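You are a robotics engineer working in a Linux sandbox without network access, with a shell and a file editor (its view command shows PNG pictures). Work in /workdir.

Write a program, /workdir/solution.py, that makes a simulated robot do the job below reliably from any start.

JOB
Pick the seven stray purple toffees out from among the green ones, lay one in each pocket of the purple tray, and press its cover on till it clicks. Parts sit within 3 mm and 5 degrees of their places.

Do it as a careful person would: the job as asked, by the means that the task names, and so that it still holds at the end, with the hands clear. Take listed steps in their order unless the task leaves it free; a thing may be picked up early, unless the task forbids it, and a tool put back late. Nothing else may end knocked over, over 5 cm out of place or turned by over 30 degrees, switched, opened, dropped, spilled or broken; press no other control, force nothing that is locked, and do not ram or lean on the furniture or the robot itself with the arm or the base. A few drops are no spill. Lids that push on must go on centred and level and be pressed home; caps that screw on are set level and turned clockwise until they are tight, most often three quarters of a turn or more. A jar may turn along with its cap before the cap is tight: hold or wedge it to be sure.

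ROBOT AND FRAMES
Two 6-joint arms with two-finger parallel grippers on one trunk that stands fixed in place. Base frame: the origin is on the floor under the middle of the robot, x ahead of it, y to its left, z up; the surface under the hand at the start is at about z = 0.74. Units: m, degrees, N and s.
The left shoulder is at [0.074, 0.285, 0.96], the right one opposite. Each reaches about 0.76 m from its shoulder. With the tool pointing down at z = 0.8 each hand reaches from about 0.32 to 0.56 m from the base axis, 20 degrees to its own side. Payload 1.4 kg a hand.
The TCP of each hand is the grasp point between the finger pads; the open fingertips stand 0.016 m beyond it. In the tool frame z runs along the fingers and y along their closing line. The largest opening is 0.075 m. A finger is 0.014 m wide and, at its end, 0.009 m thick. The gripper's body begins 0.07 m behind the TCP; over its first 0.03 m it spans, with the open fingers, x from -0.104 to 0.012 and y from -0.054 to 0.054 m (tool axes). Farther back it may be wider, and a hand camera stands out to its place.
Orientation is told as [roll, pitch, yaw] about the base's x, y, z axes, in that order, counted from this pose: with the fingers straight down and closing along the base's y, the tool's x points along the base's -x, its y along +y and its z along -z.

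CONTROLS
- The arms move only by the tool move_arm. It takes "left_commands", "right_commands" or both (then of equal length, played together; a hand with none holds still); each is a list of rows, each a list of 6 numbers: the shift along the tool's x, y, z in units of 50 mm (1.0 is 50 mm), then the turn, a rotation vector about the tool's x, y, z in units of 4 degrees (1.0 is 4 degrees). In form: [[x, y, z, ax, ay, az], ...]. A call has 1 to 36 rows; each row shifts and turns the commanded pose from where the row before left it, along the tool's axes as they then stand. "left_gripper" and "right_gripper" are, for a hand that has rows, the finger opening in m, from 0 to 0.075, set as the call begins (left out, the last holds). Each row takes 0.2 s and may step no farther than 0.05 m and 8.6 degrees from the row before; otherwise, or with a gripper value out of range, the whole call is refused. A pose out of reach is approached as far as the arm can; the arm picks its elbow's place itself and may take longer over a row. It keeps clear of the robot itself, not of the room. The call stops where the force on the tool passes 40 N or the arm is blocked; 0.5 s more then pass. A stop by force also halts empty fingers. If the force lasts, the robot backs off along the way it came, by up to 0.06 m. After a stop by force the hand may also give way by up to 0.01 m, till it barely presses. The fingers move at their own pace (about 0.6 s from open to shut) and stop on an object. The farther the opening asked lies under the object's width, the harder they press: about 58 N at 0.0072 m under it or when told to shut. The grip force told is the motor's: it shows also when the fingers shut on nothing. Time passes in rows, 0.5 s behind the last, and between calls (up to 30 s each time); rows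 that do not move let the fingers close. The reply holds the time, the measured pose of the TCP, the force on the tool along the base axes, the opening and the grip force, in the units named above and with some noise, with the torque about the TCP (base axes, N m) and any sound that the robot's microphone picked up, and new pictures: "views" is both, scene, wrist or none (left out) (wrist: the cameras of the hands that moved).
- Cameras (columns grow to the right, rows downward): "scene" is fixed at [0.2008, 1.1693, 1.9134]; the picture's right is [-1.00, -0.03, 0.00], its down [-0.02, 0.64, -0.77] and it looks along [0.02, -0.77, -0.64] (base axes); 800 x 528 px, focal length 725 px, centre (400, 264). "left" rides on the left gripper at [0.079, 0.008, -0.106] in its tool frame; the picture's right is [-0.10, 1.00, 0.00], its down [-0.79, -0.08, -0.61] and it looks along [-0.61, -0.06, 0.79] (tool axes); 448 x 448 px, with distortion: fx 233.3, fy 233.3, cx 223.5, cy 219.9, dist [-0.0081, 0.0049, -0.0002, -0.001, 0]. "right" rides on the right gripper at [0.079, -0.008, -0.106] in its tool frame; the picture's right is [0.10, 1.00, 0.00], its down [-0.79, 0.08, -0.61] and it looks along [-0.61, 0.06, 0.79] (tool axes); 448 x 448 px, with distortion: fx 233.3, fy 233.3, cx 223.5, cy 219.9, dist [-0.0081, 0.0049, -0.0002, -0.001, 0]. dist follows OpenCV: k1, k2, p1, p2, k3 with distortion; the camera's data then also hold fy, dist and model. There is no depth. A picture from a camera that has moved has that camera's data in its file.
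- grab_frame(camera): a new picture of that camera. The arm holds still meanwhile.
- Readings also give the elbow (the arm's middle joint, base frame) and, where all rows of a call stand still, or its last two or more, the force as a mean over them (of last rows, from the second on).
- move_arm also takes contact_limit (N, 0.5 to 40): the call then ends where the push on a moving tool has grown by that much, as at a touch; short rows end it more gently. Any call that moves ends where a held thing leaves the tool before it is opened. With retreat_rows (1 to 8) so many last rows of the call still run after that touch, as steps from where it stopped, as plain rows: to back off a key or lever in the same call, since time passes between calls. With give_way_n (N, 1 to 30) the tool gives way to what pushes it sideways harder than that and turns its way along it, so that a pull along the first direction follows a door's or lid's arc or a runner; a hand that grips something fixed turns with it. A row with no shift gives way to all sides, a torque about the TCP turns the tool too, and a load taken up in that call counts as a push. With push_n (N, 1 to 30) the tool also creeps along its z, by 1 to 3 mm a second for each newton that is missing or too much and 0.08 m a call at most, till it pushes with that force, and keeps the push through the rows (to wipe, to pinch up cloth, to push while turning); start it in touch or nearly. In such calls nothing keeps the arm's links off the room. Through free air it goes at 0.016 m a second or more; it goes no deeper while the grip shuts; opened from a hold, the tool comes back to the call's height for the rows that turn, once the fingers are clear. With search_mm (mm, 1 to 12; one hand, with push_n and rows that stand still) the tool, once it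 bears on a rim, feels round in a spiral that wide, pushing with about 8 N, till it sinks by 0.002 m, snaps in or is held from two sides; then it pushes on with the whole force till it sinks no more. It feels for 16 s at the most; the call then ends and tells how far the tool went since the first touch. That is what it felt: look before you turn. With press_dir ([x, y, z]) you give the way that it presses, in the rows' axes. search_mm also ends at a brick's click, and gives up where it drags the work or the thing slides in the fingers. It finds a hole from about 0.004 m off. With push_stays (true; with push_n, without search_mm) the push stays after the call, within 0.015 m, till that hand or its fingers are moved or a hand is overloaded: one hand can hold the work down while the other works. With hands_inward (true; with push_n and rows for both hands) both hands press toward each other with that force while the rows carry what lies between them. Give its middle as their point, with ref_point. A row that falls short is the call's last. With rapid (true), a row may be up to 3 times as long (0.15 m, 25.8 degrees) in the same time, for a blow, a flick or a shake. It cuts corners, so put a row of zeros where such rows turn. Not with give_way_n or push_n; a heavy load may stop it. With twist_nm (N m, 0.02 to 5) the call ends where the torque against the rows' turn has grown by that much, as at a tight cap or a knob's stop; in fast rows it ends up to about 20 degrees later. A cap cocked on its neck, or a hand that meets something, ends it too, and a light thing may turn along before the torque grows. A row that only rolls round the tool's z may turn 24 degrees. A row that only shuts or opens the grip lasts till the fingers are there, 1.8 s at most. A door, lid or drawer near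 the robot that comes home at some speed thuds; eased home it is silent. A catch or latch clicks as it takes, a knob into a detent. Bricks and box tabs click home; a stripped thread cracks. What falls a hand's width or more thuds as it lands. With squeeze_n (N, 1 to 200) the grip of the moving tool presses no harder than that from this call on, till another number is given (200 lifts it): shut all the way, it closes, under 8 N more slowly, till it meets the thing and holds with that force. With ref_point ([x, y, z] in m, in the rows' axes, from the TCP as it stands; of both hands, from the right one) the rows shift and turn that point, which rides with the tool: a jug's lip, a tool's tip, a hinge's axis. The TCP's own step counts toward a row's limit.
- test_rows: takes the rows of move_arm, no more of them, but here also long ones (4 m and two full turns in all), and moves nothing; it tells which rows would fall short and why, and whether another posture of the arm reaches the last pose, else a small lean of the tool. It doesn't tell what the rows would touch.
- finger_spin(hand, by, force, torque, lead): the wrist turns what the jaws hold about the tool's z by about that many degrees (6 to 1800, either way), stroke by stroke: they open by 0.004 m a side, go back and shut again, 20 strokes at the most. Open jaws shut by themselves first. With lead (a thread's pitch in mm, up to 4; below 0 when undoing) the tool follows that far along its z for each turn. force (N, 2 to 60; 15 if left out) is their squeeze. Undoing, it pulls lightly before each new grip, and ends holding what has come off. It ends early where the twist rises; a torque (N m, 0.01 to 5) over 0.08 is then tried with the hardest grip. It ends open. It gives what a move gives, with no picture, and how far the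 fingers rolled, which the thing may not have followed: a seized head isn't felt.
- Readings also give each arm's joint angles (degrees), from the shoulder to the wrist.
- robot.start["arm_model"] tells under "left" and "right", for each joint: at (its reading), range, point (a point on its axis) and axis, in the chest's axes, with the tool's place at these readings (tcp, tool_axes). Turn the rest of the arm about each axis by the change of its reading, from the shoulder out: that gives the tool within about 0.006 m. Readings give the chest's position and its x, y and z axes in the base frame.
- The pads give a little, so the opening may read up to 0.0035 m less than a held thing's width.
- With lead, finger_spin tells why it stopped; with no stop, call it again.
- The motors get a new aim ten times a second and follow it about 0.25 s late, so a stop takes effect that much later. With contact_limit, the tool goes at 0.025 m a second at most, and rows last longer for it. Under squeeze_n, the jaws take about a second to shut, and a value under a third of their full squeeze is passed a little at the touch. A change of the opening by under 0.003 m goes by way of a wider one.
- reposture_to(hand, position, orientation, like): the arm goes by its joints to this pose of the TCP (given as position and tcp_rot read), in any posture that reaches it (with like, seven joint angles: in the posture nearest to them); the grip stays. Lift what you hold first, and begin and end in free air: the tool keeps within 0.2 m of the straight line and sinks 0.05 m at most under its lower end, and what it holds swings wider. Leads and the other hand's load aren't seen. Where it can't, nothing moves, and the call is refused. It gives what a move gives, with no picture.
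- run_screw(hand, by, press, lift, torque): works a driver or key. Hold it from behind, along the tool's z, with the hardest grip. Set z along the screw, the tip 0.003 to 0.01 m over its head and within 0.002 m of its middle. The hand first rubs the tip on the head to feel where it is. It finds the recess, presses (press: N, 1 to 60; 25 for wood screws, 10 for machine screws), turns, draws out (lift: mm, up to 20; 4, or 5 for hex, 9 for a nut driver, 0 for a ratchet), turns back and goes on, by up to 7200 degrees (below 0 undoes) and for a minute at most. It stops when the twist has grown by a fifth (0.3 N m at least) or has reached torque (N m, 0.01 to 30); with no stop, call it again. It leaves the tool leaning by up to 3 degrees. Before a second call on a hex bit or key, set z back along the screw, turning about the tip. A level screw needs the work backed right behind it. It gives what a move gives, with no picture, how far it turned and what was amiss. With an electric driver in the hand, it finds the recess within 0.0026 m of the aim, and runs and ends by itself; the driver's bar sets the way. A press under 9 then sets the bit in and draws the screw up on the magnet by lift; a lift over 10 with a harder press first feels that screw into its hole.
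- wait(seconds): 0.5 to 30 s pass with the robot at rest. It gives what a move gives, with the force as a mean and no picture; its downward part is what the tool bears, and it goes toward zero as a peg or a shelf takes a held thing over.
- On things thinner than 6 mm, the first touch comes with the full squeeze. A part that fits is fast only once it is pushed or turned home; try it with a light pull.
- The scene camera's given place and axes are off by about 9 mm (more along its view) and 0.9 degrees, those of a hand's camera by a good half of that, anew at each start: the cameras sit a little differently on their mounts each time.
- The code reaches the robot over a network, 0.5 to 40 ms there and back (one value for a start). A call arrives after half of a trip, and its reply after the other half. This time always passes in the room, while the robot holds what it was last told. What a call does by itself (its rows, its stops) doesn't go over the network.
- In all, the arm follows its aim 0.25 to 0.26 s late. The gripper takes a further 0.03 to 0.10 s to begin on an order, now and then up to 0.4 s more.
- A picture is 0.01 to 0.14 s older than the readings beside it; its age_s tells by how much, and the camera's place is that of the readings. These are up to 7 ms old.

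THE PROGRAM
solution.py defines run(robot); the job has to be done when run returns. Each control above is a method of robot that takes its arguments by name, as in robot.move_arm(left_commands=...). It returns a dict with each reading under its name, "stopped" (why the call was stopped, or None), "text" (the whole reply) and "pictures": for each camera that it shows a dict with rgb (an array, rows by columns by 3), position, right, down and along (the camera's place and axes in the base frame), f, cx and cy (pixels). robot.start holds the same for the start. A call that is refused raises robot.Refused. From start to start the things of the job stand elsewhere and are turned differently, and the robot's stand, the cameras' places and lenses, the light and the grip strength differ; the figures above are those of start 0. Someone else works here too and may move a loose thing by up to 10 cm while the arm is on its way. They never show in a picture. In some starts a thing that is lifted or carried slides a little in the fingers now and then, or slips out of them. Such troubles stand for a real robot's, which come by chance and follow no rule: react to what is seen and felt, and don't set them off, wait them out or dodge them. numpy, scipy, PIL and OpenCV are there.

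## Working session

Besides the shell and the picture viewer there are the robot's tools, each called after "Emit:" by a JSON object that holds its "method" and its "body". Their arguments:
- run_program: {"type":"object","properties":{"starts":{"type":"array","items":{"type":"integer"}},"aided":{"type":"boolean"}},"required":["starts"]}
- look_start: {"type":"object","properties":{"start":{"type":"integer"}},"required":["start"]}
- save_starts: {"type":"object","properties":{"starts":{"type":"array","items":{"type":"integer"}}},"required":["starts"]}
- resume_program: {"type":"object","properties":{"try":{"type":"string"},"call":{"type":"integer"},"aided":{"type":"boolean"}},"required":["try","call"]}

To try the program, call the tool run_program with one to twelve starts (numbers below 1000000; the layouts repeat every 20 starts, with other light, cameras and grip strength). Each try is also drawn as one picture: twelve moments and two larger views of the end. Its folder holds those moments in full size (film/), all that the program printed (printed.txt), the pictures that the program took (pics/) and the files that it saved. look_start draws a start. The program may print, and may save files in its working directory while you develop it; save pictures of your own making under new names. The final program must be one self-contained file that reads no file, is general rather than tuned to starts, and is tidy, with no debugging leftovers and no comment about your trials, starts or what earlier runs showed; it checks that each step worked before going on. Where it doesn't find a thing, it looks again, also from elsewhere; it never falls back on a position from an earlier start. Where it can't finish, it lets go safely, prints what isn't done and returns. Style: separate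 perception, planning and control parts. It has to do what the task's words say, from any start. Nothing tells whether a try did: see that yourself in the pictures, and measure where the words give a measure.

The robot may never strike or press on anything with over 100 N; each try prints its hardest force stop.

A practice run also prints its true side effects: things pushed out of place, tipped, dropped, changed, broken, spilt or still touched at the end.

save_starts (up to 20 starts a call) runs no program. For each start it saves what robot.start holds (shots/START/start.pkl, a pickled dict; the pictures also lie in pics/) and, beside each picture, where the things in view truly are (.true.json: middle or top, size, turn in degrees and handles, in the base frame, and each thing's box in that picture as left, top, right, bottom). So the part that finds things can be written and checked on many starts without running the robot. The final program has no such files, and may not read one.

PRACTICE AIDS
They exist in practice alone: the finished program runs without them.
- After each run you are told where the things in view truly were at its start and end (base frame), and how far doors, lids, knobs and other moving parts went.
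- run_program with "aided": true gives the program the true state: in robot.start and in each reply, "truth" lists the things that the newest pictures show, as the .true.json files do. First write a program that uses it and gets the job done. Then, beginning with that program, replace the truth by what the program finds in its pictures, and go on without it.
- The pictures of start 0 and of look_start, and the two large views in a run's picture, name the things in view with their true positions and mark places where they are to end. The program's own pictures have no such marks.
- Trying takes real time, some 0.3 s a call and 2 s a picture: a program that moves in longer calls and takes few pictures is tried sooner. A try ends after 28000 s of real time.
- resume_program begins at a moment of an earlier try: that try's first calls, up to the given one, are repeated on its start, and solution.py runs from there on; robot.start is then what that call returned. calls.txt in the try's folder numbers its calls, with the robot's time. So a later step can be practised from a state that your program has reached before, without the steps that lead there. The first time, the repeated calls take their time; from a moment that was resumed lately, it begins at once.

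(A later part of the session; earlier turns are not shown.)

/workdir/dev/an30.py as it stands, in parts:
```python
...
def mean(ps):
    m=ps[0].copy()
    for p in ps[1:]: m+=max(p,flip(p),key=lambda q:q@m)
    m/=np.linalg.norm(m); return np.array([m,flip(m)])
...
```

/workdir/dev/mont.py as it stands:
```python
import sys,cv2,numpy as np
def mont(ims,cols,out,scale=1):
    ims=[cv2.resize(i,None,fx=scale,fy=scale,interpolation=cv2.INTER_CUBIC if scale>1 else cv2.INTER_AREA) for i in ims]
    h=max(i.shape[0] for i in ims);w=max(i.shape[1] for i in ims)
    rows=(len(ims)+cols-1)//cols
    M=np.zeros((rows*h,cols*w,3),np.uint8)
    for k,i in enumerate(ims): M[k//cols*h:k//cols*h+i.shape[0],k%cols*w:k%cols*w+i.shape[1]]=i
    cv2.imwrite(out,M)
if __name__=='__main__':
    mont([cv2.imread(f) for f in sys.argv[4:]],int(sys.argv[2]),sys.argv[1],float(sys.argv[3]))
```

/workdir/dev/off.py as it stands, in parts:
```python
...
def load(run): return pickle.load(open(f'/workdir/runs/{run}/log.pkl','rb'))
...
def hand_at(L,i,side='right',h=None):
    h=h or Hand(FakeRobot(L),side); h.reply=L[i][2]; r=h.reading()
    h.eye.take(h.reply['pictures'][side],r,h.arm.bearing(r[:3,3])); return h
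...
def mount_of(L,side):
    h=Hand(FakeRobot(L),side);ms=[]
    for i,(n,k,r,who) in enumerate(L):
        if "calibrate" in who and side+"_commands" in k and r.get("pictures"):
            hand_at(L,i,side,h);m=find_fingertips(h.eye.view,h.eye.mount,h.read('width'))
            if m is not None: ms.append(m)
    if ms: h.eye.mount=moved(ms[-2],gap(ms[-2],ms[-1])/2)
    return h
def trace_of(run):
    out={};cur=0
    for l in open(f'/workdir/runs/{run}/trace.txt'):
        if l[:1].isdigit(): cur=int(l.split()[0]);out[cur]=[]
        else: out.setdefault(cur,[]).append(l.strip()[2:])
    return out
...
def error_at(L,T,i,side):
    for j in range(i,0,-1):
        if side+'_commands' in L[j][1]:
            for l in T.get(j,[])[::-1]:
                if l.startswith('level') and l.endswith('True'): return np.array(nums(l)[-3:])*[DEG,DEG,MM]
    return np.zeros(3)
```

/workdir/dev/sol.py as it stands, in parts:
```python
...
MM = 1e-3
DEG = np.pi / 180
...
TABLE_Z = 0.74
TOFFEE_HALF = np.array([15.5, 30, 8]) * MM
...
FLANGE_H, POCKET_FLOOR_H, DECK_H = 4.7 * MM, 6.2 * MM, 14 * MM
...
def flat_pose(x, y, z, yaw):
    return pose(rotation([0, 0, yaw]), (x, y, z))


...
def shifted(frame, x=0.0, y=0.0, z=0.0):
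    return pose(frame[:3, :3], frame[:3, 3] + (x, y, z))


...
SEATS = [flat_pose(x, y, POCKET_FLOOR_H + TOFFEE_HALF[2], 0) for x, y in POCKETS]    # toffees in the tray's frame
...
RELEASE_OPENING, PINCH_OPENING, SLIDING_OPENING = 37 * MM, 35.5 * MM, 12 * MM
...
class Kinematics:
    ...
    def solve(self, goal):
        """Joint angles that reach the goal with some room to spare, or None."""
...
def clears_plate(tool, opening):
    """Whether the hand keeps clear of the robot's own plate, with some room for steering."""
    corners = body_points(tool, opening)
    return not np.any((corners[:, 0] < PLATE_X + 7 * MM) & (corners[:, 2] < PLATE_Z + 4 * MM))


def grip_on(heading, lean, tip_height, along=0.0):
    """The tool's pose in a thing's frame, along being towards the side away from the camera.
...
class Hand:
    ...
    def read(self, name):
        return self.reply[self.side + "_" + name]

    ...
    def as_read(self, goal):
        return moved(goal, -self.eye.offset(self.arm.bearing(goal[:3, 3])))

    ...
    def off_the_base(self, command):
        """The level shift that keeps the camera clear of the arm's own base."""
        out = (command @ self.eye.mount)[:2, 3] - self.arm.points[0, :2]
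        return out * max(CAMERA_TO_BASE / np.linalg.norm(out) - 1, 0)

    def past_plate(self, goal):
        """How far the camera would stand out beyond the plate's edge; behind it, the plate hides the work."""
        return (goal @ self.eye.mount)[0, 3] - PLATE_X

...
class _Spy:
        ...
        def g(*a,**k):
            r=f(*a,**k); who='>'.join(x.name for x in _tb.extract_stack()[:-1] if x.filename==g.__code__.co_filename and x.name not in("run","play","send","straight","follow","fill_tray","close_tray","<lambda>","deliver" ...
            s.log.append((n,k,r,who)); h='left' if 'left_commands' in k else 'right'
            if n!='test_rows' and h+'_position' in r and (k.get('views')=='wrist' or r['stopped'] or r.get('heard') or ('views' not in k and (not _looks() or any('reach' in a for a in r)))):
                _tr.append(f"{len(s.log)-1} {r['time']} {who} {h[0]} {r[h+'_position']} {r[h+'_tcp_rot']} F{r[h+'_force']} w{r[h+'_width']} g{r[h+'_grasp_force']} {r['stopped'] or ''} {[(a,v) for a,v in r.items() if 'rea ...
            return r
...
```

```bash
cd /workdir; grep -n "draw\|OFFSET 3\|CENTRE\|RELEASED\|misfit" runs/030_start70/trace.txt | cut -c1-170 | head -120
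```

```text
13:14 17.0 persist>draw_tray_out>locate_cover>search_cover>look_at>swing r [0.4957, -0.2886, 0.9076] [-0.1, -6.6, 2.4] F[-1.8, 0.7, -0.7] w0.0042 g0.1  
15:   # tray draw 25.91 [31.99 -0.71]
16:16 20.6 persist>draw_tray_out>draw_tray>swing r [0.2787, -0.2805, 0.8192] [-0.2, 3.8, -1.2] F[0.9, -0.6, -1.2] w0.0018 g0.1  
17:17 21.3 persist>draw_tray_out>draw_tray>swing r [0.2787, -0.2805, 0.8192] [-0.2, 3.8, -1.2] F[1.2, 0.0, -0.3] w0.0018 g0.1  
19:19 23.7 persist>draw_tray_out>draw_tray>go r [0.2798, -0.281, 0.7822] [-0.5, 2.8, -1.4] F[0.4, -0.5, 1.8] w0.0018 g0.0  
22:21 26.2 persist>draw_tray_out>draw_tray>steer>nudge r [0.2766, -0.2829, 0.7656] [-1.2, 3.1, -1.3] F[0.5, 0.0, 0.4] w0.0018 g0.0  
25:   # draw [42.99 -0.95  0.    0.    0.    0.  ] [0. 0. 0.]
26:22 28.6 persist>draw_tray_out>draw_tray>draw>nudge r [0.2925, -0.2842, 0.7667] [-1.6, 8.5, -1.3] F[-3.6, 1.1, 0.9] w0.0018 g0.1  
27:   # draw [26.99  0.35 -1.1   0.27 -5.51 -0.04] [26.99  0.35 -1.1 ]
28:24 30.6 persist>draw_tray_out>draw_tray>draw>nudge r [0.299, -0.2843, 0.7667] [-1.3, 7.8, -1.3] F[-3.5, 0.2, 1.4] w0.0018 g0.1  
29:   # draw [20.69  0.45 -1.   -0.01 -4.8  -0.01] [36.88  0.66 -1.66]
30:26 32.5 persist>draw_tray_out>draw_tray>draw>nudge r [0.3061, -0.2849, 0.7649] [-1.2, 6.2, -1.3] F[-4.5, -0.2, 2.4] w0.0018 g0.1  
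31:   # draw [13.39  1.05  0.7  -0.07 -3.1   0.  ] [42.    1.53 -0.56]
32:28 34.1 persist>draw_tray_out>draw_tray>draw>nudge r [0.3152, -0.2841, 0.764] [-1.2, 4.2, -1.1] F[-3.5, -0.4, 1.1] w0.0018 g0.0  
33:   # draw [ 4.39  0.35  1.6  -0.02 -1.1  -0.2 ] [41.03  1.46  0.76]
34:30 35.5 persist>draw_tray_out>draw_tray>draw>nudge r [0.3206, -0.2835, 0.7636] [-1.2, 2.8, -1.0] F[-3.4, 0.1, -1.3] w0.0018 g0.0  
35:   # draw [-0.81  0.45  2.6   0.01  0.3  -0.1 ] [38.46  1.77  2.72]
36:33 39.1 persist>draw_tray_out>draw_tray>draw r [0.3202, -0.2851, 0.7638] [-1.2, 2.7, -1.2] F[1.1, 1.1, -0.2] w0.0018 g0.0  
37:35 41.1 persist>draw_tray_out>draw_tray>rise r [0.3193, -0.2839, 0.8257] [-1.4, 3.3, -1.0] F[-1.2, -0.7, -1.5] w0.0018 g0.2  
38:38 43.7 persist>draw_tray_out>inspect_tray>look_at>swing r [0.3049, -0.2822, 0.8674] [-0.9, 18.0, 4.7] F[-1.3, 0.1, 0.5] w0.0033 g0.0  
41:   # tray draw 56.86 False
123:   # misfit [ 1.   -0.49  5.4 ] way 180.0 lean 7.91 tips 2.18
126:   # RELEASED 6
213:   # misfit [-0.24  0.34  6.99] way -0.0 lean 0.23 tips 3.38
216:   # RELEASED 5
276:   # misfit [-0.99  0.39  8.17] way 180.0 lean 7.95 tips 1.04
279:   # RELEASED 4
350:   # misfit [ 0.54 -0.98  7.76] way 180.0 lean -14.3 tips 3.4
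353:   # RELEASED 3
355:   # OFFSET 3 [-0.5  -3.25 -1.5 ]
447:   # misfit [0.27 0.28 5.83] way 180.0 lean -14.56 tips 1.42
450:   # RELEASED 2
544:   # misfit [ 0.44 -0.14  3.19] way 180.0 lean -8.89 tips 0.99
547:   # RELEASED 0
685:   # misfit [0.53 0.61 5.6 ] way 180.0 lean -14.42 tips 1.85
688:   # RELEASED 1
702:   # OFFSET 3 [-0.26 -3.76 -1.5 ]
728:   # OFFSET 3 [-0.26 -3.76 -2.25]
745:   # CENTRE 6
806:   # CENTRE 3
810:   # OFFSET 3 [-0.49 -3.25 -2.25]
814:   # OFFSET 3 [-0.5 -3.5 -1.5]
819:   # OFFSET 3 [-0.5  -3.25 -2.25]
823:   # OFFSET 3 [-0.5  -3.25 -2.25]
828:   # OFFSET 3 [-0.5  -3.25 -1.5 ]
833:   # OFFSET 3 [-1.   -3.23 -1.5 ]
839:   # OFFSET 3 [-0.53 -4.5  -1.5 ]
844:   # OFFSET 3 [-0.77 -4.24 -0.75]
849:   # OFFSET 3 [-0.77 -4.24 -0.75]
854:   # OFFSET 3 [-0.52 -3.99 -0.  ]
859:   # OFFSET 3 [-0.52 -3.99 -0.  ]
861:   # CENTRE 2
935:   # OFFSET 3 [-0.52 -3.99  0.75]
951:   # CENTRE 3
956:   # OFFSET 3 [-0.77 -3.75 -0.  ]
960:   # OFFSET 3 [-0.77 -3.75 -0.  ]
965:   # OFFSET 3 [-0.52 -3.5  -0.  ]
970:   # OFFSET 3 [-0.52 -3.5   0.75]
974:   # OFFSET 3 [-0.52 -3.5   0.75]
979:   # OFFSET 3 [-0.52 -3.75 -0.  ]
984:   # OFFSET 3 [-0.52 -3.75 -0.  ]
989:   # OFFSET 3 [-0.52 -3.75 -0.  ]
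994:   # OFFSET 3 [-0.52 -3.75 -0.  ]
999:   # OFFSET 3 [-1.27 -3.5  -0.  ]
1007:   # OFFSET 3 [-1.02 -4.25 -0.  ]
1012:   # OFFSET 3 [-0.77 -3.25 -0.75]
1017:   # OFFSET 3 [-0.77 -3.25 -0.  ]
1022:   # OFFSET 3 [-0.77 -3.25 -0.75]
1027:   # OFFSET 3 [-0.77 -3.25 -0.75]
1032:   # OFFSET 3 [-0.77 -3.25 -0.  ]
1034:   # CENTRE 2
1109:   # OFFSET 3 [ 0.23 -3.75 -0.  ]
1125:   # CENTRE 3
1129:   # OFFSET 3 [-0.02 -3.25 -0.  ]
1133:   # OFFSET 3 [-0.02 -3.25  0.75]
1138:   # OFFSET 3 [-0.02 -3.25 -0.  ]
1142:   # OFFSET 3 [-0.02 -3.25 -0.  ]
1147:   # OFFSET 3 [-0.02 -3.25 -0.  ]
1152:   # OFFSET 3 [-0.27 -3.5  -0.75]
1157:   # OFFSET 3 [-0.02 -3.5  -0.  ]
1163:   # OFFSET 3 [-0.27 -4.   -0.75]
1168:   # OFFSET 3 [-0.27 -4.   -0.75]
1180:   # OFFSET 3 [-0.28 -4.5  -0.  ]
1196:   # CENTRE 3
1200:   # OFFSET 3 [-0.28 -4.25 -0.  ]
1204:   # OFFSET 3 [-0.28 -4.   -0.75]
1209:   # OFFSET 3 [-0.28 -4.   -0.  ]
1213:   # OFFSET 3 [-0.53 -4.   -0.  ]
1218:   # OFFSET 3 [-0.28 -4.   -0.  ]
1223:   # OFFSET 3 [-0.53 -4.    0.75]
1228:   # OFFSET 3 [-0.27 -4.25 -0.  ]
1233:   # OFFSET 3 [-0.27 -4.   -0.  ]
1238:   # OFFSET 3 [-1.02 -4.25 -0.75]
1243:   # OFFSET 3 [-0.77 -4.25 -0.  ]
1248:   # OFFSET 3 [-0.77 -4.25 -0.75]
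1253:   # OFFSET 3 [-0.78 -4.5  -0.  ]
1258:   # OFFSET 3 [-0.78 -4.5   1.5 ]
1270:   # OFFSET 3 [-0.52 -4.74  0.75]
1287:   # CENTRE 3
1291:   # OFFSET 3 [-0.77 -4.5   0.75]
1295:   # OFFSET 3 [-0.77 -4.5  -0.  ]
1300:   # OFFSET 3 [-0.52 -4.25  0.75]
1304:   # OFFSET 3 [-0.52 -4.25  0.75]
1309:   # OFFSET 3 [-0.77 -4.25 -0.  ]
1314:   # OFFSET 3 [-0.77 -4.5  -0.  ]
1319:   # OFFSET 3 [-0.52 -4.5  -0.75]
1324:   # OFFSET 3 [-0.52 -4.25 -0.  ]
1329:   # OFFSET 3 [-0.52 -4.25 -0.  ]
1334:   # OFFSET 3 [-0.52 -4.25  0.75]
1339:   # OFFSET 3 [-0.52 -4.    1.5 ]
1351:   # OFFSET 3 [-0.26 -4.49  0.75]
```

```bash
cd /workdir; f=runs/030_start70/trace.txt; sed -n '325,357p' $f | cut -c1-170; echo; sed -n '806,860p;1125,1169p' $f | grep -v "print\|level" | cut -c1-170
```

```text
187 236.6 persist>move_on>fill_pocket>pick>grip r [0.4347, 0.0092, 0.7619] [-1.8, 12.0, -78.1] F[-1.3, -0.7, 0.9] w0.0303 g16.6  
   # toffee [434.92  11.08 749.48] 11.18 0.75 None
   # grip [-0.57 -1.75 10.92] planned [ 0.   -2.59 10.83]
189 238.9 persist>move_on>fill_pocket>pick>rise r [0.4321, 0.0074, 0.8224] [-2.6, 11.7, -78.2] F[0.8, 0.0, -1.7] w0.0303 g16.9  
190 239.6 persist>move_on>fill_pocket>pick>rise r [0.4321, 0.0074, 0.8224] [-2.6, 11.7, -78.2] F[1.6, 0.2, -1.2] w0.0303 g16.3  
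   # held 0.98 0.86 0.84
   # measured 0.47 0.67 [-0.39  0.06  4.11  1.91  1.18  0.9 ]
192 243.8 persist>move_on>fill_pocket>put_in_pocket>swing r [0.2414, -0.3495, 0.827] [-1.0, 17.4, -0.7] F[1.1, 1.0, -0.5] w0.0303 g16.4  
   # held 0.92 0.8 0.78
   # level match_tray 1 [ 254.56 -278.04  740.  ] -91.33 231 370 [ 0.89 -3.56 -7.24] True
194 246.2 persist>move_on>fill_pocket>put_in_pocket>go r [0.2193, -0.3461, 0.7968] [-0.4, 17.7, -0.2] F[0.4, -0.1, 1.0] w0.0303 g16.4  
   # held 0.92 0.8 0.78
   # level match_tray 1 [ 254.44 -276.6   740.  ] -91.25 193 370 [ 0.73 -3.73 -7.42] True
   # steer [-0.66  3.4  -9.97  0.46  0.38 -0.01]
196 248.6 persist>move_on>fill_pocket>put_in_pocket>steer>nudge r [0.2188, -0.344, 0.7858] [-0.1, 18.2, 0.0] F[-1.3, -0.7, 0.6] w0.0303 g16.3  
   # held 0.91 0.79 0.77
   # level match_tray 1 [ 254.57 -276.03  740.  ] -91.12 172 370 [ 0.74 -3.75 -7.38] True
   # steer [ 0.13  1.79  0.99  0.13 -0.09 -0.  ]
   # held 0.91 0.79 0.77
   # level match_tray 1 [ 254.57 -276.03  740.  ] -91.12 172 370 [ 0.74 -3.75 -7.39] True
   # steer [ 0.13  1.79 -7.01  0.13 -0.09  0.  ]
198 250.1 persist>move_on>fill_pocket>put_in_pocket>steer>nudge r [0.22, -0.3416, 0.7803] [-0.1, 18.1, 0.1] F[1.0, 0.2, 0.9] w0.0303 g16.2  
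   # held 0.9 0.78 0.76
   # level match_tray 1 [ 254.64 -275.97  740.  ] -91.11 170 370 [ 0.64 -3.74 -7.42] True
   # steer [-1.   -0.56 -1.48  0.18 -0.02 -0.09]
   # misfit [ 0.54 -0.98  7.76] way 180.0 lean -14.3 tips 3.4
200 252.2 persist>move_on>fill_pocket>put_in_pocket>grip r [0.2194, -0.3414, 0.7793] [0.2, 18.2, -0.1] F[-0.2, 0.1, 0.8] w0.0366 g0.1  
   # level match_tray 1 [ 254.96 -276.89  740.  ] -91.34 158 370 [ 0.59 -3.65 -7.35] True
   # RELEASED 3
   # print [-0.5  -3.25 -1.5 ] 0.9
   # OFFSET 3 [-0.5  -3.25 -1.5 ]
201 253.9 persist>move_on>fill_pocket>put_in_pocket>rise r [0.2187, -0.3407, 0.8424] [0.2, 18.5, 0.0] F[-0.6, -0.7, -1.5] w0.0366 g0.1  
   # NEXT [337.42 154.   750.04] -2.4 0

   # CENTRE 3
421 534.5 persist>centre_toffees>centre_toffee>swing r [0.2247, -0.347, 0.82] [0.2, 17.9, -3.5] F[0.4, 0.1, 1.1] w0.0355 g0.0  
   # OFFSET 3 [-0.49 -3.25 -2.25]
423 537.1 persist>centre_toffees>centre_toffee>go r [0.2248, -0.3439, 0.7918] [0.1, 18.3, -3.4] F[-0.5, -0.5, -1.0] w0.0355 g0.1  
   # OFFSET 3 [-0.5 -3.5 -1.5]
   # steer [-2.59  2.11 -6.09  0.08  0.37  0.86]
425 539.4 persist>centre_toffees>centre_toffee>steer>nudge r [0.2221, -0.3416, 0.7856] [0.2, 19.0, -2.6] F[0.1, -0.4, -0.1] w0.0355 g0.1  
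   # OFFSET 3 [-0.5  -3.25 -2.25]
   # steer [ 0.61 -0.71 -0.07  0.12 -0.26 -0.65]
   # OFFSET 3 [-0.5  -3.25 -2.25]
   # steer [ 0.62 -0.73 -8.08  0.13 -0.26 -0.65]
427 541.6 persist>centre_toffees>centre_toffee>steer>nudge r [0.2231, -0.3421, 0.7776] [0.3, 18.9, -2.8] F[-1.0, 0.5, 0.5] w0.0355 g0.1  
   # OFFSET 3 [-0.5  -3.25 -1.5 ]
   # steer [-0.56 -0.35 -0.15  0.15 -0.19  0.09]
429 544.8 persist>centre_toffees>centre_toffee>grip r [0.2231, -0.342, 0.7776] [0.2, 18.9, -3.0] F[0.7, -0.5, 0.9] w0.0287 g1.9  
   # OFFSET 3 [-1.   -3.23 -1.5 ]
   # steer [ 3.22 -0.83 -0.25  0.   -0.    1.5 ]
430 546.4 persist>centre_toffees>centre_toffee>steer>nudge r [0.2218, -0.342, 0.7809] [0.5, 19.9, -2.2] F[0.7, -0.4, 0.4] w0.0246 g0.1 stopped in row 1 (right hand): the 
431 547.1 persist>centre_toffees>centre_toffee>steer>nudge r [0.2218, -0.3421, 0.7809] [0.5, 19.9, -2.2] F[0.2, -0.3, 0.1] w0.0246 g0.0  
   # OFFSET 3 [-0.53 -4.5  -1.5 ]
   # steer [ 4.49 -0.38 -3.28  0.   -0.    1.5 ]
433 548.8 persist>centre_toffees>centre_toffee>steer>nudge r [0.2229, -0.3421, 0.7807] [0.4, 20.5, -1.1] F[-1.3, 0.1, 1.8] w0.0249 g1.1  
   # OFFSET 3 [-0.77 -4.24 -0.75]
   # steer [ 4.23 -0.73 -2.74 -0.    0.    0.75]
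435 550.5 persist>centre_toffees>centre_toffee>steer>nudge r [0.224, -0.3424, 0.7804] [0.7, 21.5, -0.4] F[-2.0, -0.3, 4.1] w0.025 g1.7  
   # OFFSET 3 [-0.77 -4.24 -0.75]
   # steer [ 4.23 -0.72 -2.56 -0.    0.    0.75]
437 552.1 persist>centre_toffees>centre_toffee>steer>nudge r [0.2254, -0.3425, 0.7802] [0.6, 22.6, 0.6] F[-1.6, 0.0, 5.4] w0.025 g1.5  
   # OFFSET 3 [-0.52 -3.99 -0.  ]
   # steer [ 3.98 -0.59 -2.5  -0.    0.   -0.  ]
439 554.4 persist>centre_toffees>centre_toffee>grip r [0.232, -0.3435, 0.776] [0.3, 20.7, 0.7] F[-0.6, 0.3, 2.7] w0.0359 g0.0  
   # OFFSET 3 [-0.52 -3.99 -0.  ]
440 556.0 persist>centre_toffees>centre_toffee>rise r [0.235, -0.3432, 0.8385] [0.2, 19.7, 0.8] F[-0.5, -0.8, -2.4] w0.0359 g0.0  
   # CENTRE 3
537 662.3 persist>centre_toffees>centre_toffee>swing r [0.2228, -0.3482, 0.8244] [1.1, 18.1, -0.8] F[0.7, 0.2, 0.2] w0.0348 g0.1  
   # OFFSET 3 [-0.02 -3.25 -0.  ]
539 665.1 persist>centre_toffees>centre_toffee>go r [0.2179, -0.3427, 0.7954] [0.2, 18.1, -1.0] F[0.3, -1.4, 0.9] w0.0348 g0.0  
   # OFFSET 3 [-0.02 -3.25  0.75]
   # steer [-1.15  1.2  -9.8   0.07  0.62  0.77]
541 667.7 persist>centre_toffees>centre_toffee>steer>nudge r [0.2173, -0.3418, 0.7867] [0.2, 18.8, -0.6] F[-0.2, -1.0, 1.5] w0.0348 g0.0  
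   # OFFSET 3 [-0.02 -3.25 -0.  ]
   # steer [-0.65  0.1  -1.14  0.19 -0.14 -0.33]
   # OFFSET 3 [-0.02 -3.25 -0.  ]
   # steer [-0.64  0.08 -9.17  0.21 -0.14 -0.33]
543 669.8 persist>centre_toffees>centre_toffee>steer>nudge r [0.2179, -0.3421, 0.7774] [0.1, 18.7, -0.7] F[-0.5, -0.7, 1.4] w0.0348 g0.1  
   # OFFSET 3 [-0.02 -3.25 -0.  ]
   # steer [-1.31  0.05  0.04  0.23  0.1  -0.31]
545 673.1 persist>centre_toffees>centre_toffee>grip r [0.2175, -0.342, 0.7774] [0.1, 18.8, -0.9] F[-0.8, 0.1, 1.7] w0.0288 g3.4  
   # OFFSET 3 [-0.27 -3.5  -0.75]
   # steer [ 3.5  -0.29  0.14 -0.    0.    0.75]
547 675.0 persist>centre_toffees>centre_toffee>steer>nudge r [0.2176, -0.3421, 0.7776] [0.2, 18.9, -0.5] F[-0.8, 0.9, 2.0] w0.0288 g3.2  
   # OFFSET 3 [-0.02 -3.5  -0.  ]
   # steer [ 3.5  -0.08 -0.07 -0.   -0.   -0.  ]
548 676.8 persist>centre_toffees>centre_toffee>steer>nudge r [0.2166, -0.3417, 0.782] [0.5, 20.3, -0.4] F[0.2, 0.1, -0.8] w0.0242 g0.1 stopped in row 1 (right hand): the 
549 677.5 persist>centre_toffees>centre_toffee>steer>nudge r [0.2166, -0.3417, 0.7819] [0.5, 20.3, -0.3] F[0.5, -0.4, 0.0] w0.0242 g0.0  
   # OFFSET 3 [-0.27 -4.   -0.75]
   # steer [ 4.   -0.3  -3.87 -0.    0.    0.75]
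551 680.2 persist>centre_toffees>centre_toffee>grip r [0.2172, -0.3417, 0.7811] [0.4, 20.1, -0.4] F[-0.2, -0.6, 0.2] w0.0352 g0.0  
   # OFFSET 3 [-0.27 -4.   -0.75]
552 682.0 persist>centre_toffees>centre_toffee>rise r [0.2164, -0.3412, 0.842] [0.4, 20.1, -0.4] F[-0.8, 0.0, -2.3] w0.0352 g0.0  
```

```bash
cd /workdir/dev; cat > an42.py <<'EOF'
import glob,re,numpy as np,sys
np.set_printoptions(suppress=True,linewidth=200,precision=1)
def nums(s): return [float(x) for x in re.findall(r'-?\d+\.?\d*(?:e-?\d+)?',s)]
rel=[];cen=[]
for f in sorted(sum((glob.glob(f'../runs/{p}_start*/trace.txt') for p in sys.argv[1:]),[])):
    run=f.split('/')[2]; ls=open(f).read().split('\n'); pos=None; meas=None
    for i,l in enumerate(ls):
        if l[:1].isdigit(): pos=nums(l[l.index(' ['):])
        if '# measured' in l: meas=nums(l)
        if '# misfit' in l:
            m=nums(l); n=next((nums(x)[0] for x in ls[i:i+6] if 'RELEASED' in x),None)
            o=next((nums(x)[1:] for x in ls[i:i+8] if 'OFFSET' in x),None)
            later=next((nums(x)[1:] for x in ls[i+9:] if f'OFFSET {int(n)}' in x),None) if n is not None else None
            s=-1 if abs(m[3])>90 else 1
            acc=meas[1]>max(.65,meas[0]+.2)
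            if later: rel.append((run,int(n),pos[0],m[4],m[2],m[5],s*m[0],s*m[1],later[0],later[1],later[2],acc,meas[4],meas[5]))
        if '# CENTRE' in l:
            n=int(nums(l)[0]); j=next(k for k in range(i+1,len(ls)) if '>rise' in ls[k] or 'CENTRE' in ls[k])
            offs=[nums(x)[1:] for x in ls[i:j] if 'OFFSET' in x]; g=next((x for x in ls[i:j] if 'centre_toffee>grip' in x),None)
            if not g: continue
            p=nums(g[g.index(' ['):]); later=next((nums(x)[1:] for x in ls[j:] if f'OFFSET {n}' in x),[0,0,0])
            cen.append((run,n,p[0],p[4],offs[0],offs[-1],later,any('stopped' in x for x in ls[i:j]),p[-2],p[-1]))
R=np.array([r[1:] for r in rel],float)
print(len(R),'releases; cols n x lean z tips mx my ox oy turn acc')
dy=R[:,8]-R[:,6]; dx=R[:,7]-R[:,5]
for lo,hi in ((-20,-12),(-12,-7),(-7,-2),(-2,4),(4,12),(12,30)):
    k=(R[:,2]>lo)&(R[:,2]<=hi); print('lean',lo,hi,k.sum(),'dy mean %.2f sd %.2f | oy mean %.2f sd %.2f | dx %.2f sd %.2f | z %.1f'%(dy[k].mean(),dy[k].std(),R[k,8].mean(),R[k,8].std(),dx[k].mean(),dx[k].std(),R[k,3].mean()))
for a in (0,1):
    k=R[:,10]==a; print('refit accepted',a,k.sum(),'dy mean %.2f sd %.2f'%(dy[k].mean(),dy[k].std()))
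for r in rel:
    if abs(r[9])>2.6: print('big',r[0],np.array(r[1:],float))
print(len(cen),'centrings')
for c in sorted(cen,key=lambda c:c[2]):
    if abs(c[4][1])>1.6 or np.hypot(*c[6][:2])>2: print(c[0][:3]+c[0][9:],c[1],'x',c[2],'pitch',c[3],np.array(c[4]),np.array(c[5]),np.array(c[6]),'LOST' if c[7] else '',c[8],c[9])
EOF
python3 an42.py 023 028 030
```

```text
196 releases; cols n x lean z tips mx my ox oy turn acc
lean -20 -12 48 dy mean -0.46 sd 1.89 | oy mean -0.63 sd 1.92 | dx -0.14 sd 0.78 | z 6.2
lean -12 -7 51 dy mean 0.46 sd 1.15 | oy mean 0.36 sd 1.26 | dx -0.24 sd 0.90 | z 5.9
lean -7 -2 17 dy mean 0.62 sd 0.63 | oy mean 0.52 sd 0.78 | dx -0.24 sd 1.10 | z 6.1
lean -2 4 22 dy mean 0.71 sd 1.09 | oy mean 0.64 sd 1.08 | dx -0.15 sd 1.03 | z 6.3
lean 4 12 48 dy mean 0.55 sd 1.91 | oy mean 0.55 sd 1.99 | dx -0.36 sd 1.02 | z 6.7
lean 12 30 10 dy mean 1.28 sd 1.82 | oy mean 1.27 sd 1.90 | dx -0.11 sd 0.96 | z 6.9
refit accepted 0 189 dy mean 0.38 sd 1.58
refit accepted 1 7 dy mean -0.76 sd 2.63
big 023_start18 [  3.    0.2 -14.6   7.5   1.9   0.4  -0.    0.8  -5.    0.    0.    1.9   2. ]
big 023_start24 [  6.    0.3  10.6   0.6   6.9   0.4  -0.4   1.5 -11.5   0.8   0.    0.5  -0.1]
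big 023_start26 [  3.    0.2 -14.6   6.5   2.8   0.6  -0.7   1.2  -5.   -0.8   0.    2.3   2.3]
big 023_start27 [ 6.   0.4 23.7  7.3  1.7 -0.1  1.  -2.3  5.3  0.8  0.   0.1  1.1]
big 023_start37 [  0.    0.2 -11.8   6.    1.8  -0.8   0.3  -0.5   4.2   2.2   1.    0.4  -2.9]
big 028_start40 [  1.    0.2 -14.7   2.4   4.9   0.8  -0.1   1.5  -8.5   0.8   0.    4.3   5.1]
big 028_start45 [ 0.   0.2 -9.2  8.8  1.7 -0.2 -0.3 -0.8 -4.5  0.8  0.   0.3  2.1]
big 028_start53 [ 4.   0.3  7.7  6.7  2.5  0.3  0.7 -3.5  2.9 -7.5  0.   0.3  0. ]
big 030_start70 [  3.    0.2 -14.3   7.8   3.4  -0.5   1.   -0.3  -3.8  -1.5   1.    4.1   1.9]
big 030_start70 [  2.    0.2 -14.6   5.8   1.4  -0.3  -0.3  -0.7  -4.2   1.5   0.    1.    3.3]
79 centrings
03070 3 x 0.2147 pitch 19.2 [-0.8 -4.5  0.8] [-0.5 -4.   1.5] [-0.3 -4.5  0.8]  0.029 2.0
03070 3 x 0.2163 pitch 18.9 [-0.3 -4.2 -0. ] [-0.8 -4.5  1.5] [-0.5 -4.7  0.8]  0.0252 1.0
03070 3 x 0.2169 pitch 18.8 [-0.8 -3.8 -0. ] [-0.8 -3.2 -0. ] [ 0.2 -3.8 -0. ] LOST 0.0286 2.4
03070 3 x 0.2175 pitch 18.8 [-0.  -3.2 -0. ] [-0.3 -4.  -0.8] [-0.3 -4.5 -0. ] LOST 0.0288 3.4
02845 0 x 0.2191 pitch 18.9 [ 0.5 -2.3  0. ] [-1.   0.  -1.5] [-1.2  0.3 -1.5]  0.0308 6.2
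03070 2 x 0.2193 pitch 18.6 [-1.  -3.8  0.8] [-1.8 -1.8  3. ] [-0.7 -2.5  3. ]  0.03 5.4
03070 2 x 0.2213 pitch 18.8 [-1.  -2.   3.8] [-0.3  0.5  0.8] [-0.3  0.   1.5]  0.0304 6.6
03070 3 x 0.2231 pitch 18.9 [-0.5 -3.2 -2.2] [-0.5 -4.  -0. ] [-0.5 -4.   0.8] LOST 0.0287 1.9
02845 0 x 0.2237 pitch 19.3 [-0.5 -4.3  2.2] [ 0.5 -2.8 -0.8] [ 0.  -2.5 -0.8]  0.0257 3.0
02318 3 x 0.2269 pitch 15.7 [ 0.5 -4.5 -0.8] [0.4 0.  0.8] [ 0.7 -0.2 -0.8]  0.0307 5.3
02849 0 x 0.2269 pitch 12.1 [-1.5 -1.8  0. ] [-0.4  1.1  0.8] [-0.4  1.1  0.8] LOST 0.1 6.0
02326 3 x 0.2287 pitch 13.8 [ 1.  -4.8  0.8] [-0.4 -1.2  0.8] [-0.4 -1.2  0.8]  0.0309 2.6
02337 0 x 0.2289 pitch 14.0 [-0.5  4.7  2.2] [-0.7 -0.5  0. ] [-0.7 -0.7  1.5]  0.0307 5.1
02840 1 x 0.2348 pitch 13.4 [ 1.8 -8.   0.8] [0.  0.2 0.8] [ 0.  -0.   0.8]  0.0306 5.8
02848 1 x 0.2373 pitch 7.4 [-1.5  2.  -0.8] [-0.3 -0.2  0.8] [-0.8 -0.3  0.8]  0.0297 6.2
02335 1 x 0.2455 pitch 5.8 [ 0.7 -2.  -2.2] [-0.7 -0.8  0. ] [-0.7 -1.  -1.5]  0.0304 7.0
02851 3 x 0.2456 pitch 7.5 [1.3 2.4 2.2] [-0.7  0.3 -0.8] [-0.7 -0.1  0. ]  0.031 5.5
02335 2 x 0.252 pitch 5.6 [1.1 2.5 0. ] [0.1 0.7 0.8] [0.3 0.7 0.8]  0.0295 4.4
02840 3 x 0.2641 pitch 7.3 [0.7 2.  1.5] [ 0.5  0.5 -1.5] [ 0.2  0.2 -1.5]  0.0305 7.2
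02847 0 x 0.2726 pitch 5.5 [1.  2.  0.8] [ 1.  -0.5  0. ] [ 1.8 -1.   1.5]  0.0302 6.0
02847 1 x 0.2883 pitch 6.3 [ 1.9 -1.6  0.8] [-0.4 -0.6  1.5] [-0.7 -0.9  2.2]  0.0293 6.4
03077 6 x 0.2885 pitch 7.8 [ 0.5  1.8 -0. ] [-0.5 -0.2 -0. ] [-1.  -0.2  0.8]  0.0306 6.2
02327 1 x 0.2933 pitch 5.9 [1.5 2.  0. ] [ 0.3  0.5 -0.8] [0.5 0.3 0.8]  0.031 6.6
02324 6 x 0.2995 pitch 6.9 [  1.8 -11.2   0.8] [-0.2 -1.2  0. ] [ 1.5 -1.   1.5]  0.031 4.2
0232 4 x 0.3054 pitch 0.3 [0.2 2.2 0.8] [-0.  -0.3 -0. ] [-0.3 -0.5  1.5]  0.0306 6.9
02848 4 x 0.3064 pitch 7.6 [-0.7  1.8 -0.8] [-0.2  0.3 -0.8] [-0.2  0.3 -0. ]  0.0297 5.1
02330 4 x 0.3072 pitch 8.0 [-5.   2.4 -8.2] [-1.1 -1.7  0. ] [-1.1 -1.7  1.5]  0.0305 3.5
0232 5 x 0.3077 pitch -0.8 [2.2 1.8 0. ] [ 1.5  1.3 -1.5] [1.2 1.1 0.8] LOST 0.0 4.0
02323 6 x 0.3077 pitch 9.1 [-1.   1.8  0. ] [-0.5  0.2 -0. ] [-0.8  0.2 -0. ]  0.0307 6.5
02843 5 x 0.3079 pitch 9.5 [-0.   1.7  0. ] [-0.2 -1.   0.8] [-0.5 -1.   0.8]  0.0305 7.0
02843 6 x 0.3088 pitch 9.1 [-0.8  1.8  0. ] [0.2 0.2 0. ] [ 1.5 -0.2  0. ]  0.0305 6.6
02853 4 x 0.3096 pitch 7.4 [ -2.9   3.6 -10.5] [-0.   0.3  0. ] [-0.2  0.3  1.5]  0.0305 3.9
02326 5 x 0.3123 pitch 3.1 [0.8 2.  0. ] [-0.7  1.2 -1.5] [-0.7  1.2  0. ]  0.0284 4.1
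02854 4 x 0.3124 pitch 6.6 [-1.   1.8 -0.8] [-0.5 -0.2  0.8] [-0.8 -0.3  0.8]  0.0303 6.7
02324 5 x 0.3135 pitch 7.0 [ 0.8 -1.7  1.5] [0.2 1.  0. ] [-0.   0.8  0.8]  0.0307 6.0
02318 4 x 0.3136 pitch 6.5 [ 0.5  2.5 -0. ] [-1.  -0.2 -0.8] [-1.  -0.2 -0. ]  0.0308 4.8
02859 5 x 0.3192 pitch 4.4 [1.7 1.8 0.8] [0.5 1.5 0. ] [0.2 1.5 0.8] LOST 0.0 6.0
03075 6 x 0.3208 pitch 6.2 [ 0. -2. -0.] [-0.5  0.2  0.8] [-0.2  0.  -0. ]  0.0307 6.7
03075 5 x 0.3241 pitch 6.1 [-1.8  2.2  0.8] [-0.   0.7  0.8] [-0.   0.4  0.8]  0.0305 6.6
03075 6 x 0.3255 pitch 6.6 [0.8 2.  0.8] [-0.2 -1.8  0.8] [-0.2 -2.  -0. ]  0.0307 6.4
02853 6 x 0.3305 pitch 6.7 [1.7 1.8 0. ] [-0.   0.3  0.8] [0.2 0.1 0.8]  0.0307 5.6
02859 4 x 0.3319 pitch 3.9 [-0.5  2.2  0. ] [-1.5  1.2  0. ] [-1.8  1.   0.8]  0.0263 4.7
02847 3 x 0.3325 pitch 6.7 [-1.5  2.  -0.8] [ 1.2 -0.3 -0. ] [ 1.7 -0.8  1.5]  0.0306 5.7
02847 6 x 0.3877 pitch 6.1 [-1.   1.8  0. ] [ 0.2  1.8 -0. ] [-0.   1.2  1.5] LOST 4.5 4.0
02327 6 x 0.3911 pitch 6.0 [-1.5  5.1  0.8] [ 0.3 -0.4  0. ] [ 0.  -0.6  0.8]  0.031 2.0
```

```bash
cd /workdir/dev; cat > an43.py <<'EOF'
from off import *
for run in ('030_start77','030_start70'):
    L=load(run);T=trace_of(run);h=mount_of(L,'right')
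    i=[i for i in T if any(l.startswith('POCKETS') for l in T[i])][-1]
    hand_at(L,i,'right',h);h.eye.error=error_at(L,T,i,'right')
    n=nums([l for l in T[i] if l.startswith('level')][0]); tray=flat_pose(n[1]*MM,n[2]*MM,TABLE_Z,n[4]*DEG)
    print(run,n,'mount',h.eye.mount[:3,3]/MM)
    over_deck = DECK_H - POCKET_FLOOR_H - TOFFEE_HALF[2] + 1 * MM
    for num,dx in ((3,0),(3,-0.005),(3,-0.01),(0,-0.005)):
        t=shifted(tray@SEATS[num],x=dx); print(' toffee',t[:2,3])
        for lean in (-10,-15,-20,-25):
            row=[]
            for along in (-3,0,3,6,9,12,15):
                tool=t@grip_on(90*DEG,lean*DEG,over_deck,along*MM); c=h.as_read(tool)
                row.append(('P' if not clears_plate(c,PINCH_OPENING) else '')+('B' if h.off_the_base(c).any() else '')+('K' if h.arm.solve(c) is None else '')+('k' if h.arm.solve(shifted(c,z=.03)) is None else '')+f'{h.past_plate(tool)/MM:.0f}')
            print('   ',lean,row)
EOF
python3 an43.py; grep -n "centre_toffee>grip" ../runs/030_start70/trace.txt | cut -c1-150 | awk 'NR%2==1'
```

```text
030_start77 [1.0, 249.64, -252.55, 740.0, -96.57, 159.0, 370.0, -0.32, -2.58, -4.92] mount [  80.83  -10.43 -111.16]
 toffee [ 0.21 -0.31]
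    -10 ['B-21', 'B-18', 'B-15', '-12', '-9', '-6', '-3']
    -15 ['-9', '-6', '-3', '-0', '3', '6', '8']
    -20 ['3', '6', '9', '12', '15', '18', '21']
    -25 ['15', '18', '21', '24', '27', '30', '33']
 toffee [ 0.2  -0.31]
    -10 ['B-26', 'B-23', 'B-20', 'B-17', 'B-14', '-11', '-8']
    -15 ['B-14', '-11', '-8', '-5', '-2', '1', '3']
    -20 ['-2', '1', '4', '7', '10', '13', '16']
    -25 ['10', '13', '16', '19', '22', '25', '28']
 toffee [ 0.2  -0.31]
    -10 ['B-31', 'B-28', 'B-25', 'B-22', 'B-19', 'B-16', '-13']
    -15 ['B-19', 'B-16', '-13', '-10', '-7', '-4', '-2']
    -20 ['-7', '-4', '-1', '2', '5', '8', '11']
    -25 ['5', '8', '11', '14', '17', '20', '23']
 toffee [ 0.22 -0.18]
    -10 ['-11', '-8', '-5', '-2', '1', '4', '7']
    -15 ['1', '4', '7', '10', '13', '16', '19']
    -20 ['13', '16', '19', '22', '25', '28', '31']
    -25 ['25', '28', '31', '34', '37', '40', '43']
030_start70 [1.0, 259.41, -282.72, 740.0, -91.1, 169.0, 370.0, -0.16, -3.41, -6.67] mount [  78.09   -3.94 -102.05]
 toffee [ 0.22 -0.35]
    -10 ['-3', '-0', '3', '6', '9', '12', '15']
    -15 ['8', '11', '14', '17', '20', '23', '26']
    -20 ['19', '22', '25', '28', '31', '34', '37']
    -25 ['31', '34', '37', '40', '43', '46', '49']
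 toffee [ 0.22 -0.35]
    -10 ['-8', '-5', '-2', '1', '4', '7', '10']
    -15 ['3', '6', '9', '12', '15', '18', '21']
    -20 ['14', '17', '20', '23', '26', '29', '32']
    -25 ['26', '29', '32', '35', '38', '41', '44']
 toffee [ 0.21 -0.35]
    -10 ['-13', '-10', '-7', '-4', '-1', '2', '5']
    -15 ['-2', '1', '4', '7', '10', '13', '16']
    -20 ['9', '12', '15', '18', '21', '24', '27']
    -25 ['21', '24', '27', '30', '33', '36', '39']
 toffee [ 0.22 -0.22]
    -10 ['-6', '-3', '0', '3', '6', '9', '12']
    -15 ['5', '8', '11', '14', '17', '20', '23']
    -20 ['16', '19', '22', '25', '28', '31', '34']
    -25 ['28', '31', '34', '37', '40', '43', '46']
776:407 520.9 persist>centre_toffees>centre_toffee>grip r [0.2913, -0.3247, 0.7741] [-0.8, 8.6, -1.6] F[0.2, -0.8, 2.0] w0.0293 g5.1  
830:429 544.8 persist>centre_toffees>centre_toffee>grip r [0.2231, -0.342, 0.7776] [0.2, 18.9, -3.0] F[0.7, -0.5, 0.9] w0.0287 g1.9  
885:451 568.8 persist>centre_toffees>centre_toffee>grip r [0.2193, -0.2984, 0.7773] [0.7, 18.6, -1.3] F[0.3, -0.5, 1.4] w0.03 g5.4  
996:489 610.0 persist>centre_toffees>centre_toffee>grip r [0.2169, -0.3414, 0.7778] [0.4, 18.8, -1.1] F[-0.4, 0.1, 0.6] w0.0286 g2.4  
1058:515 638.4 persist>centre_toffees>centre_toffee>grip r [0.2213, -0.2993, 0.7755] [0.6, 18.8, 1.8] F[-0.2, 1.0, 1.7] w0.0304 g6.6  
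1149:545 673.1 persist>centre_toffees>centre_toffee>grip r [0.2175, -0.342, 0.7774] [0.1, 18.8, -0.9] F[-0.8, 0.1, 1.7] w0.0288 g3.4  
1235:572 706.7 persist>centre_toffees>centre_toffee>grip r [0.2163, -0.3412, 0.7803] [0.4, 18.9, -0.3] F[-0.1, -0.3, 0.9] w0.0252 g1.0  
1316:597 735.7 persist>centre_toffees>centre_toffee>grip r [0.2147, -0.3414, 0.7778] [0.0, 19.2, -0.9] F[-0.3, -0.1, 0.3] w0.029 g2.0  
```

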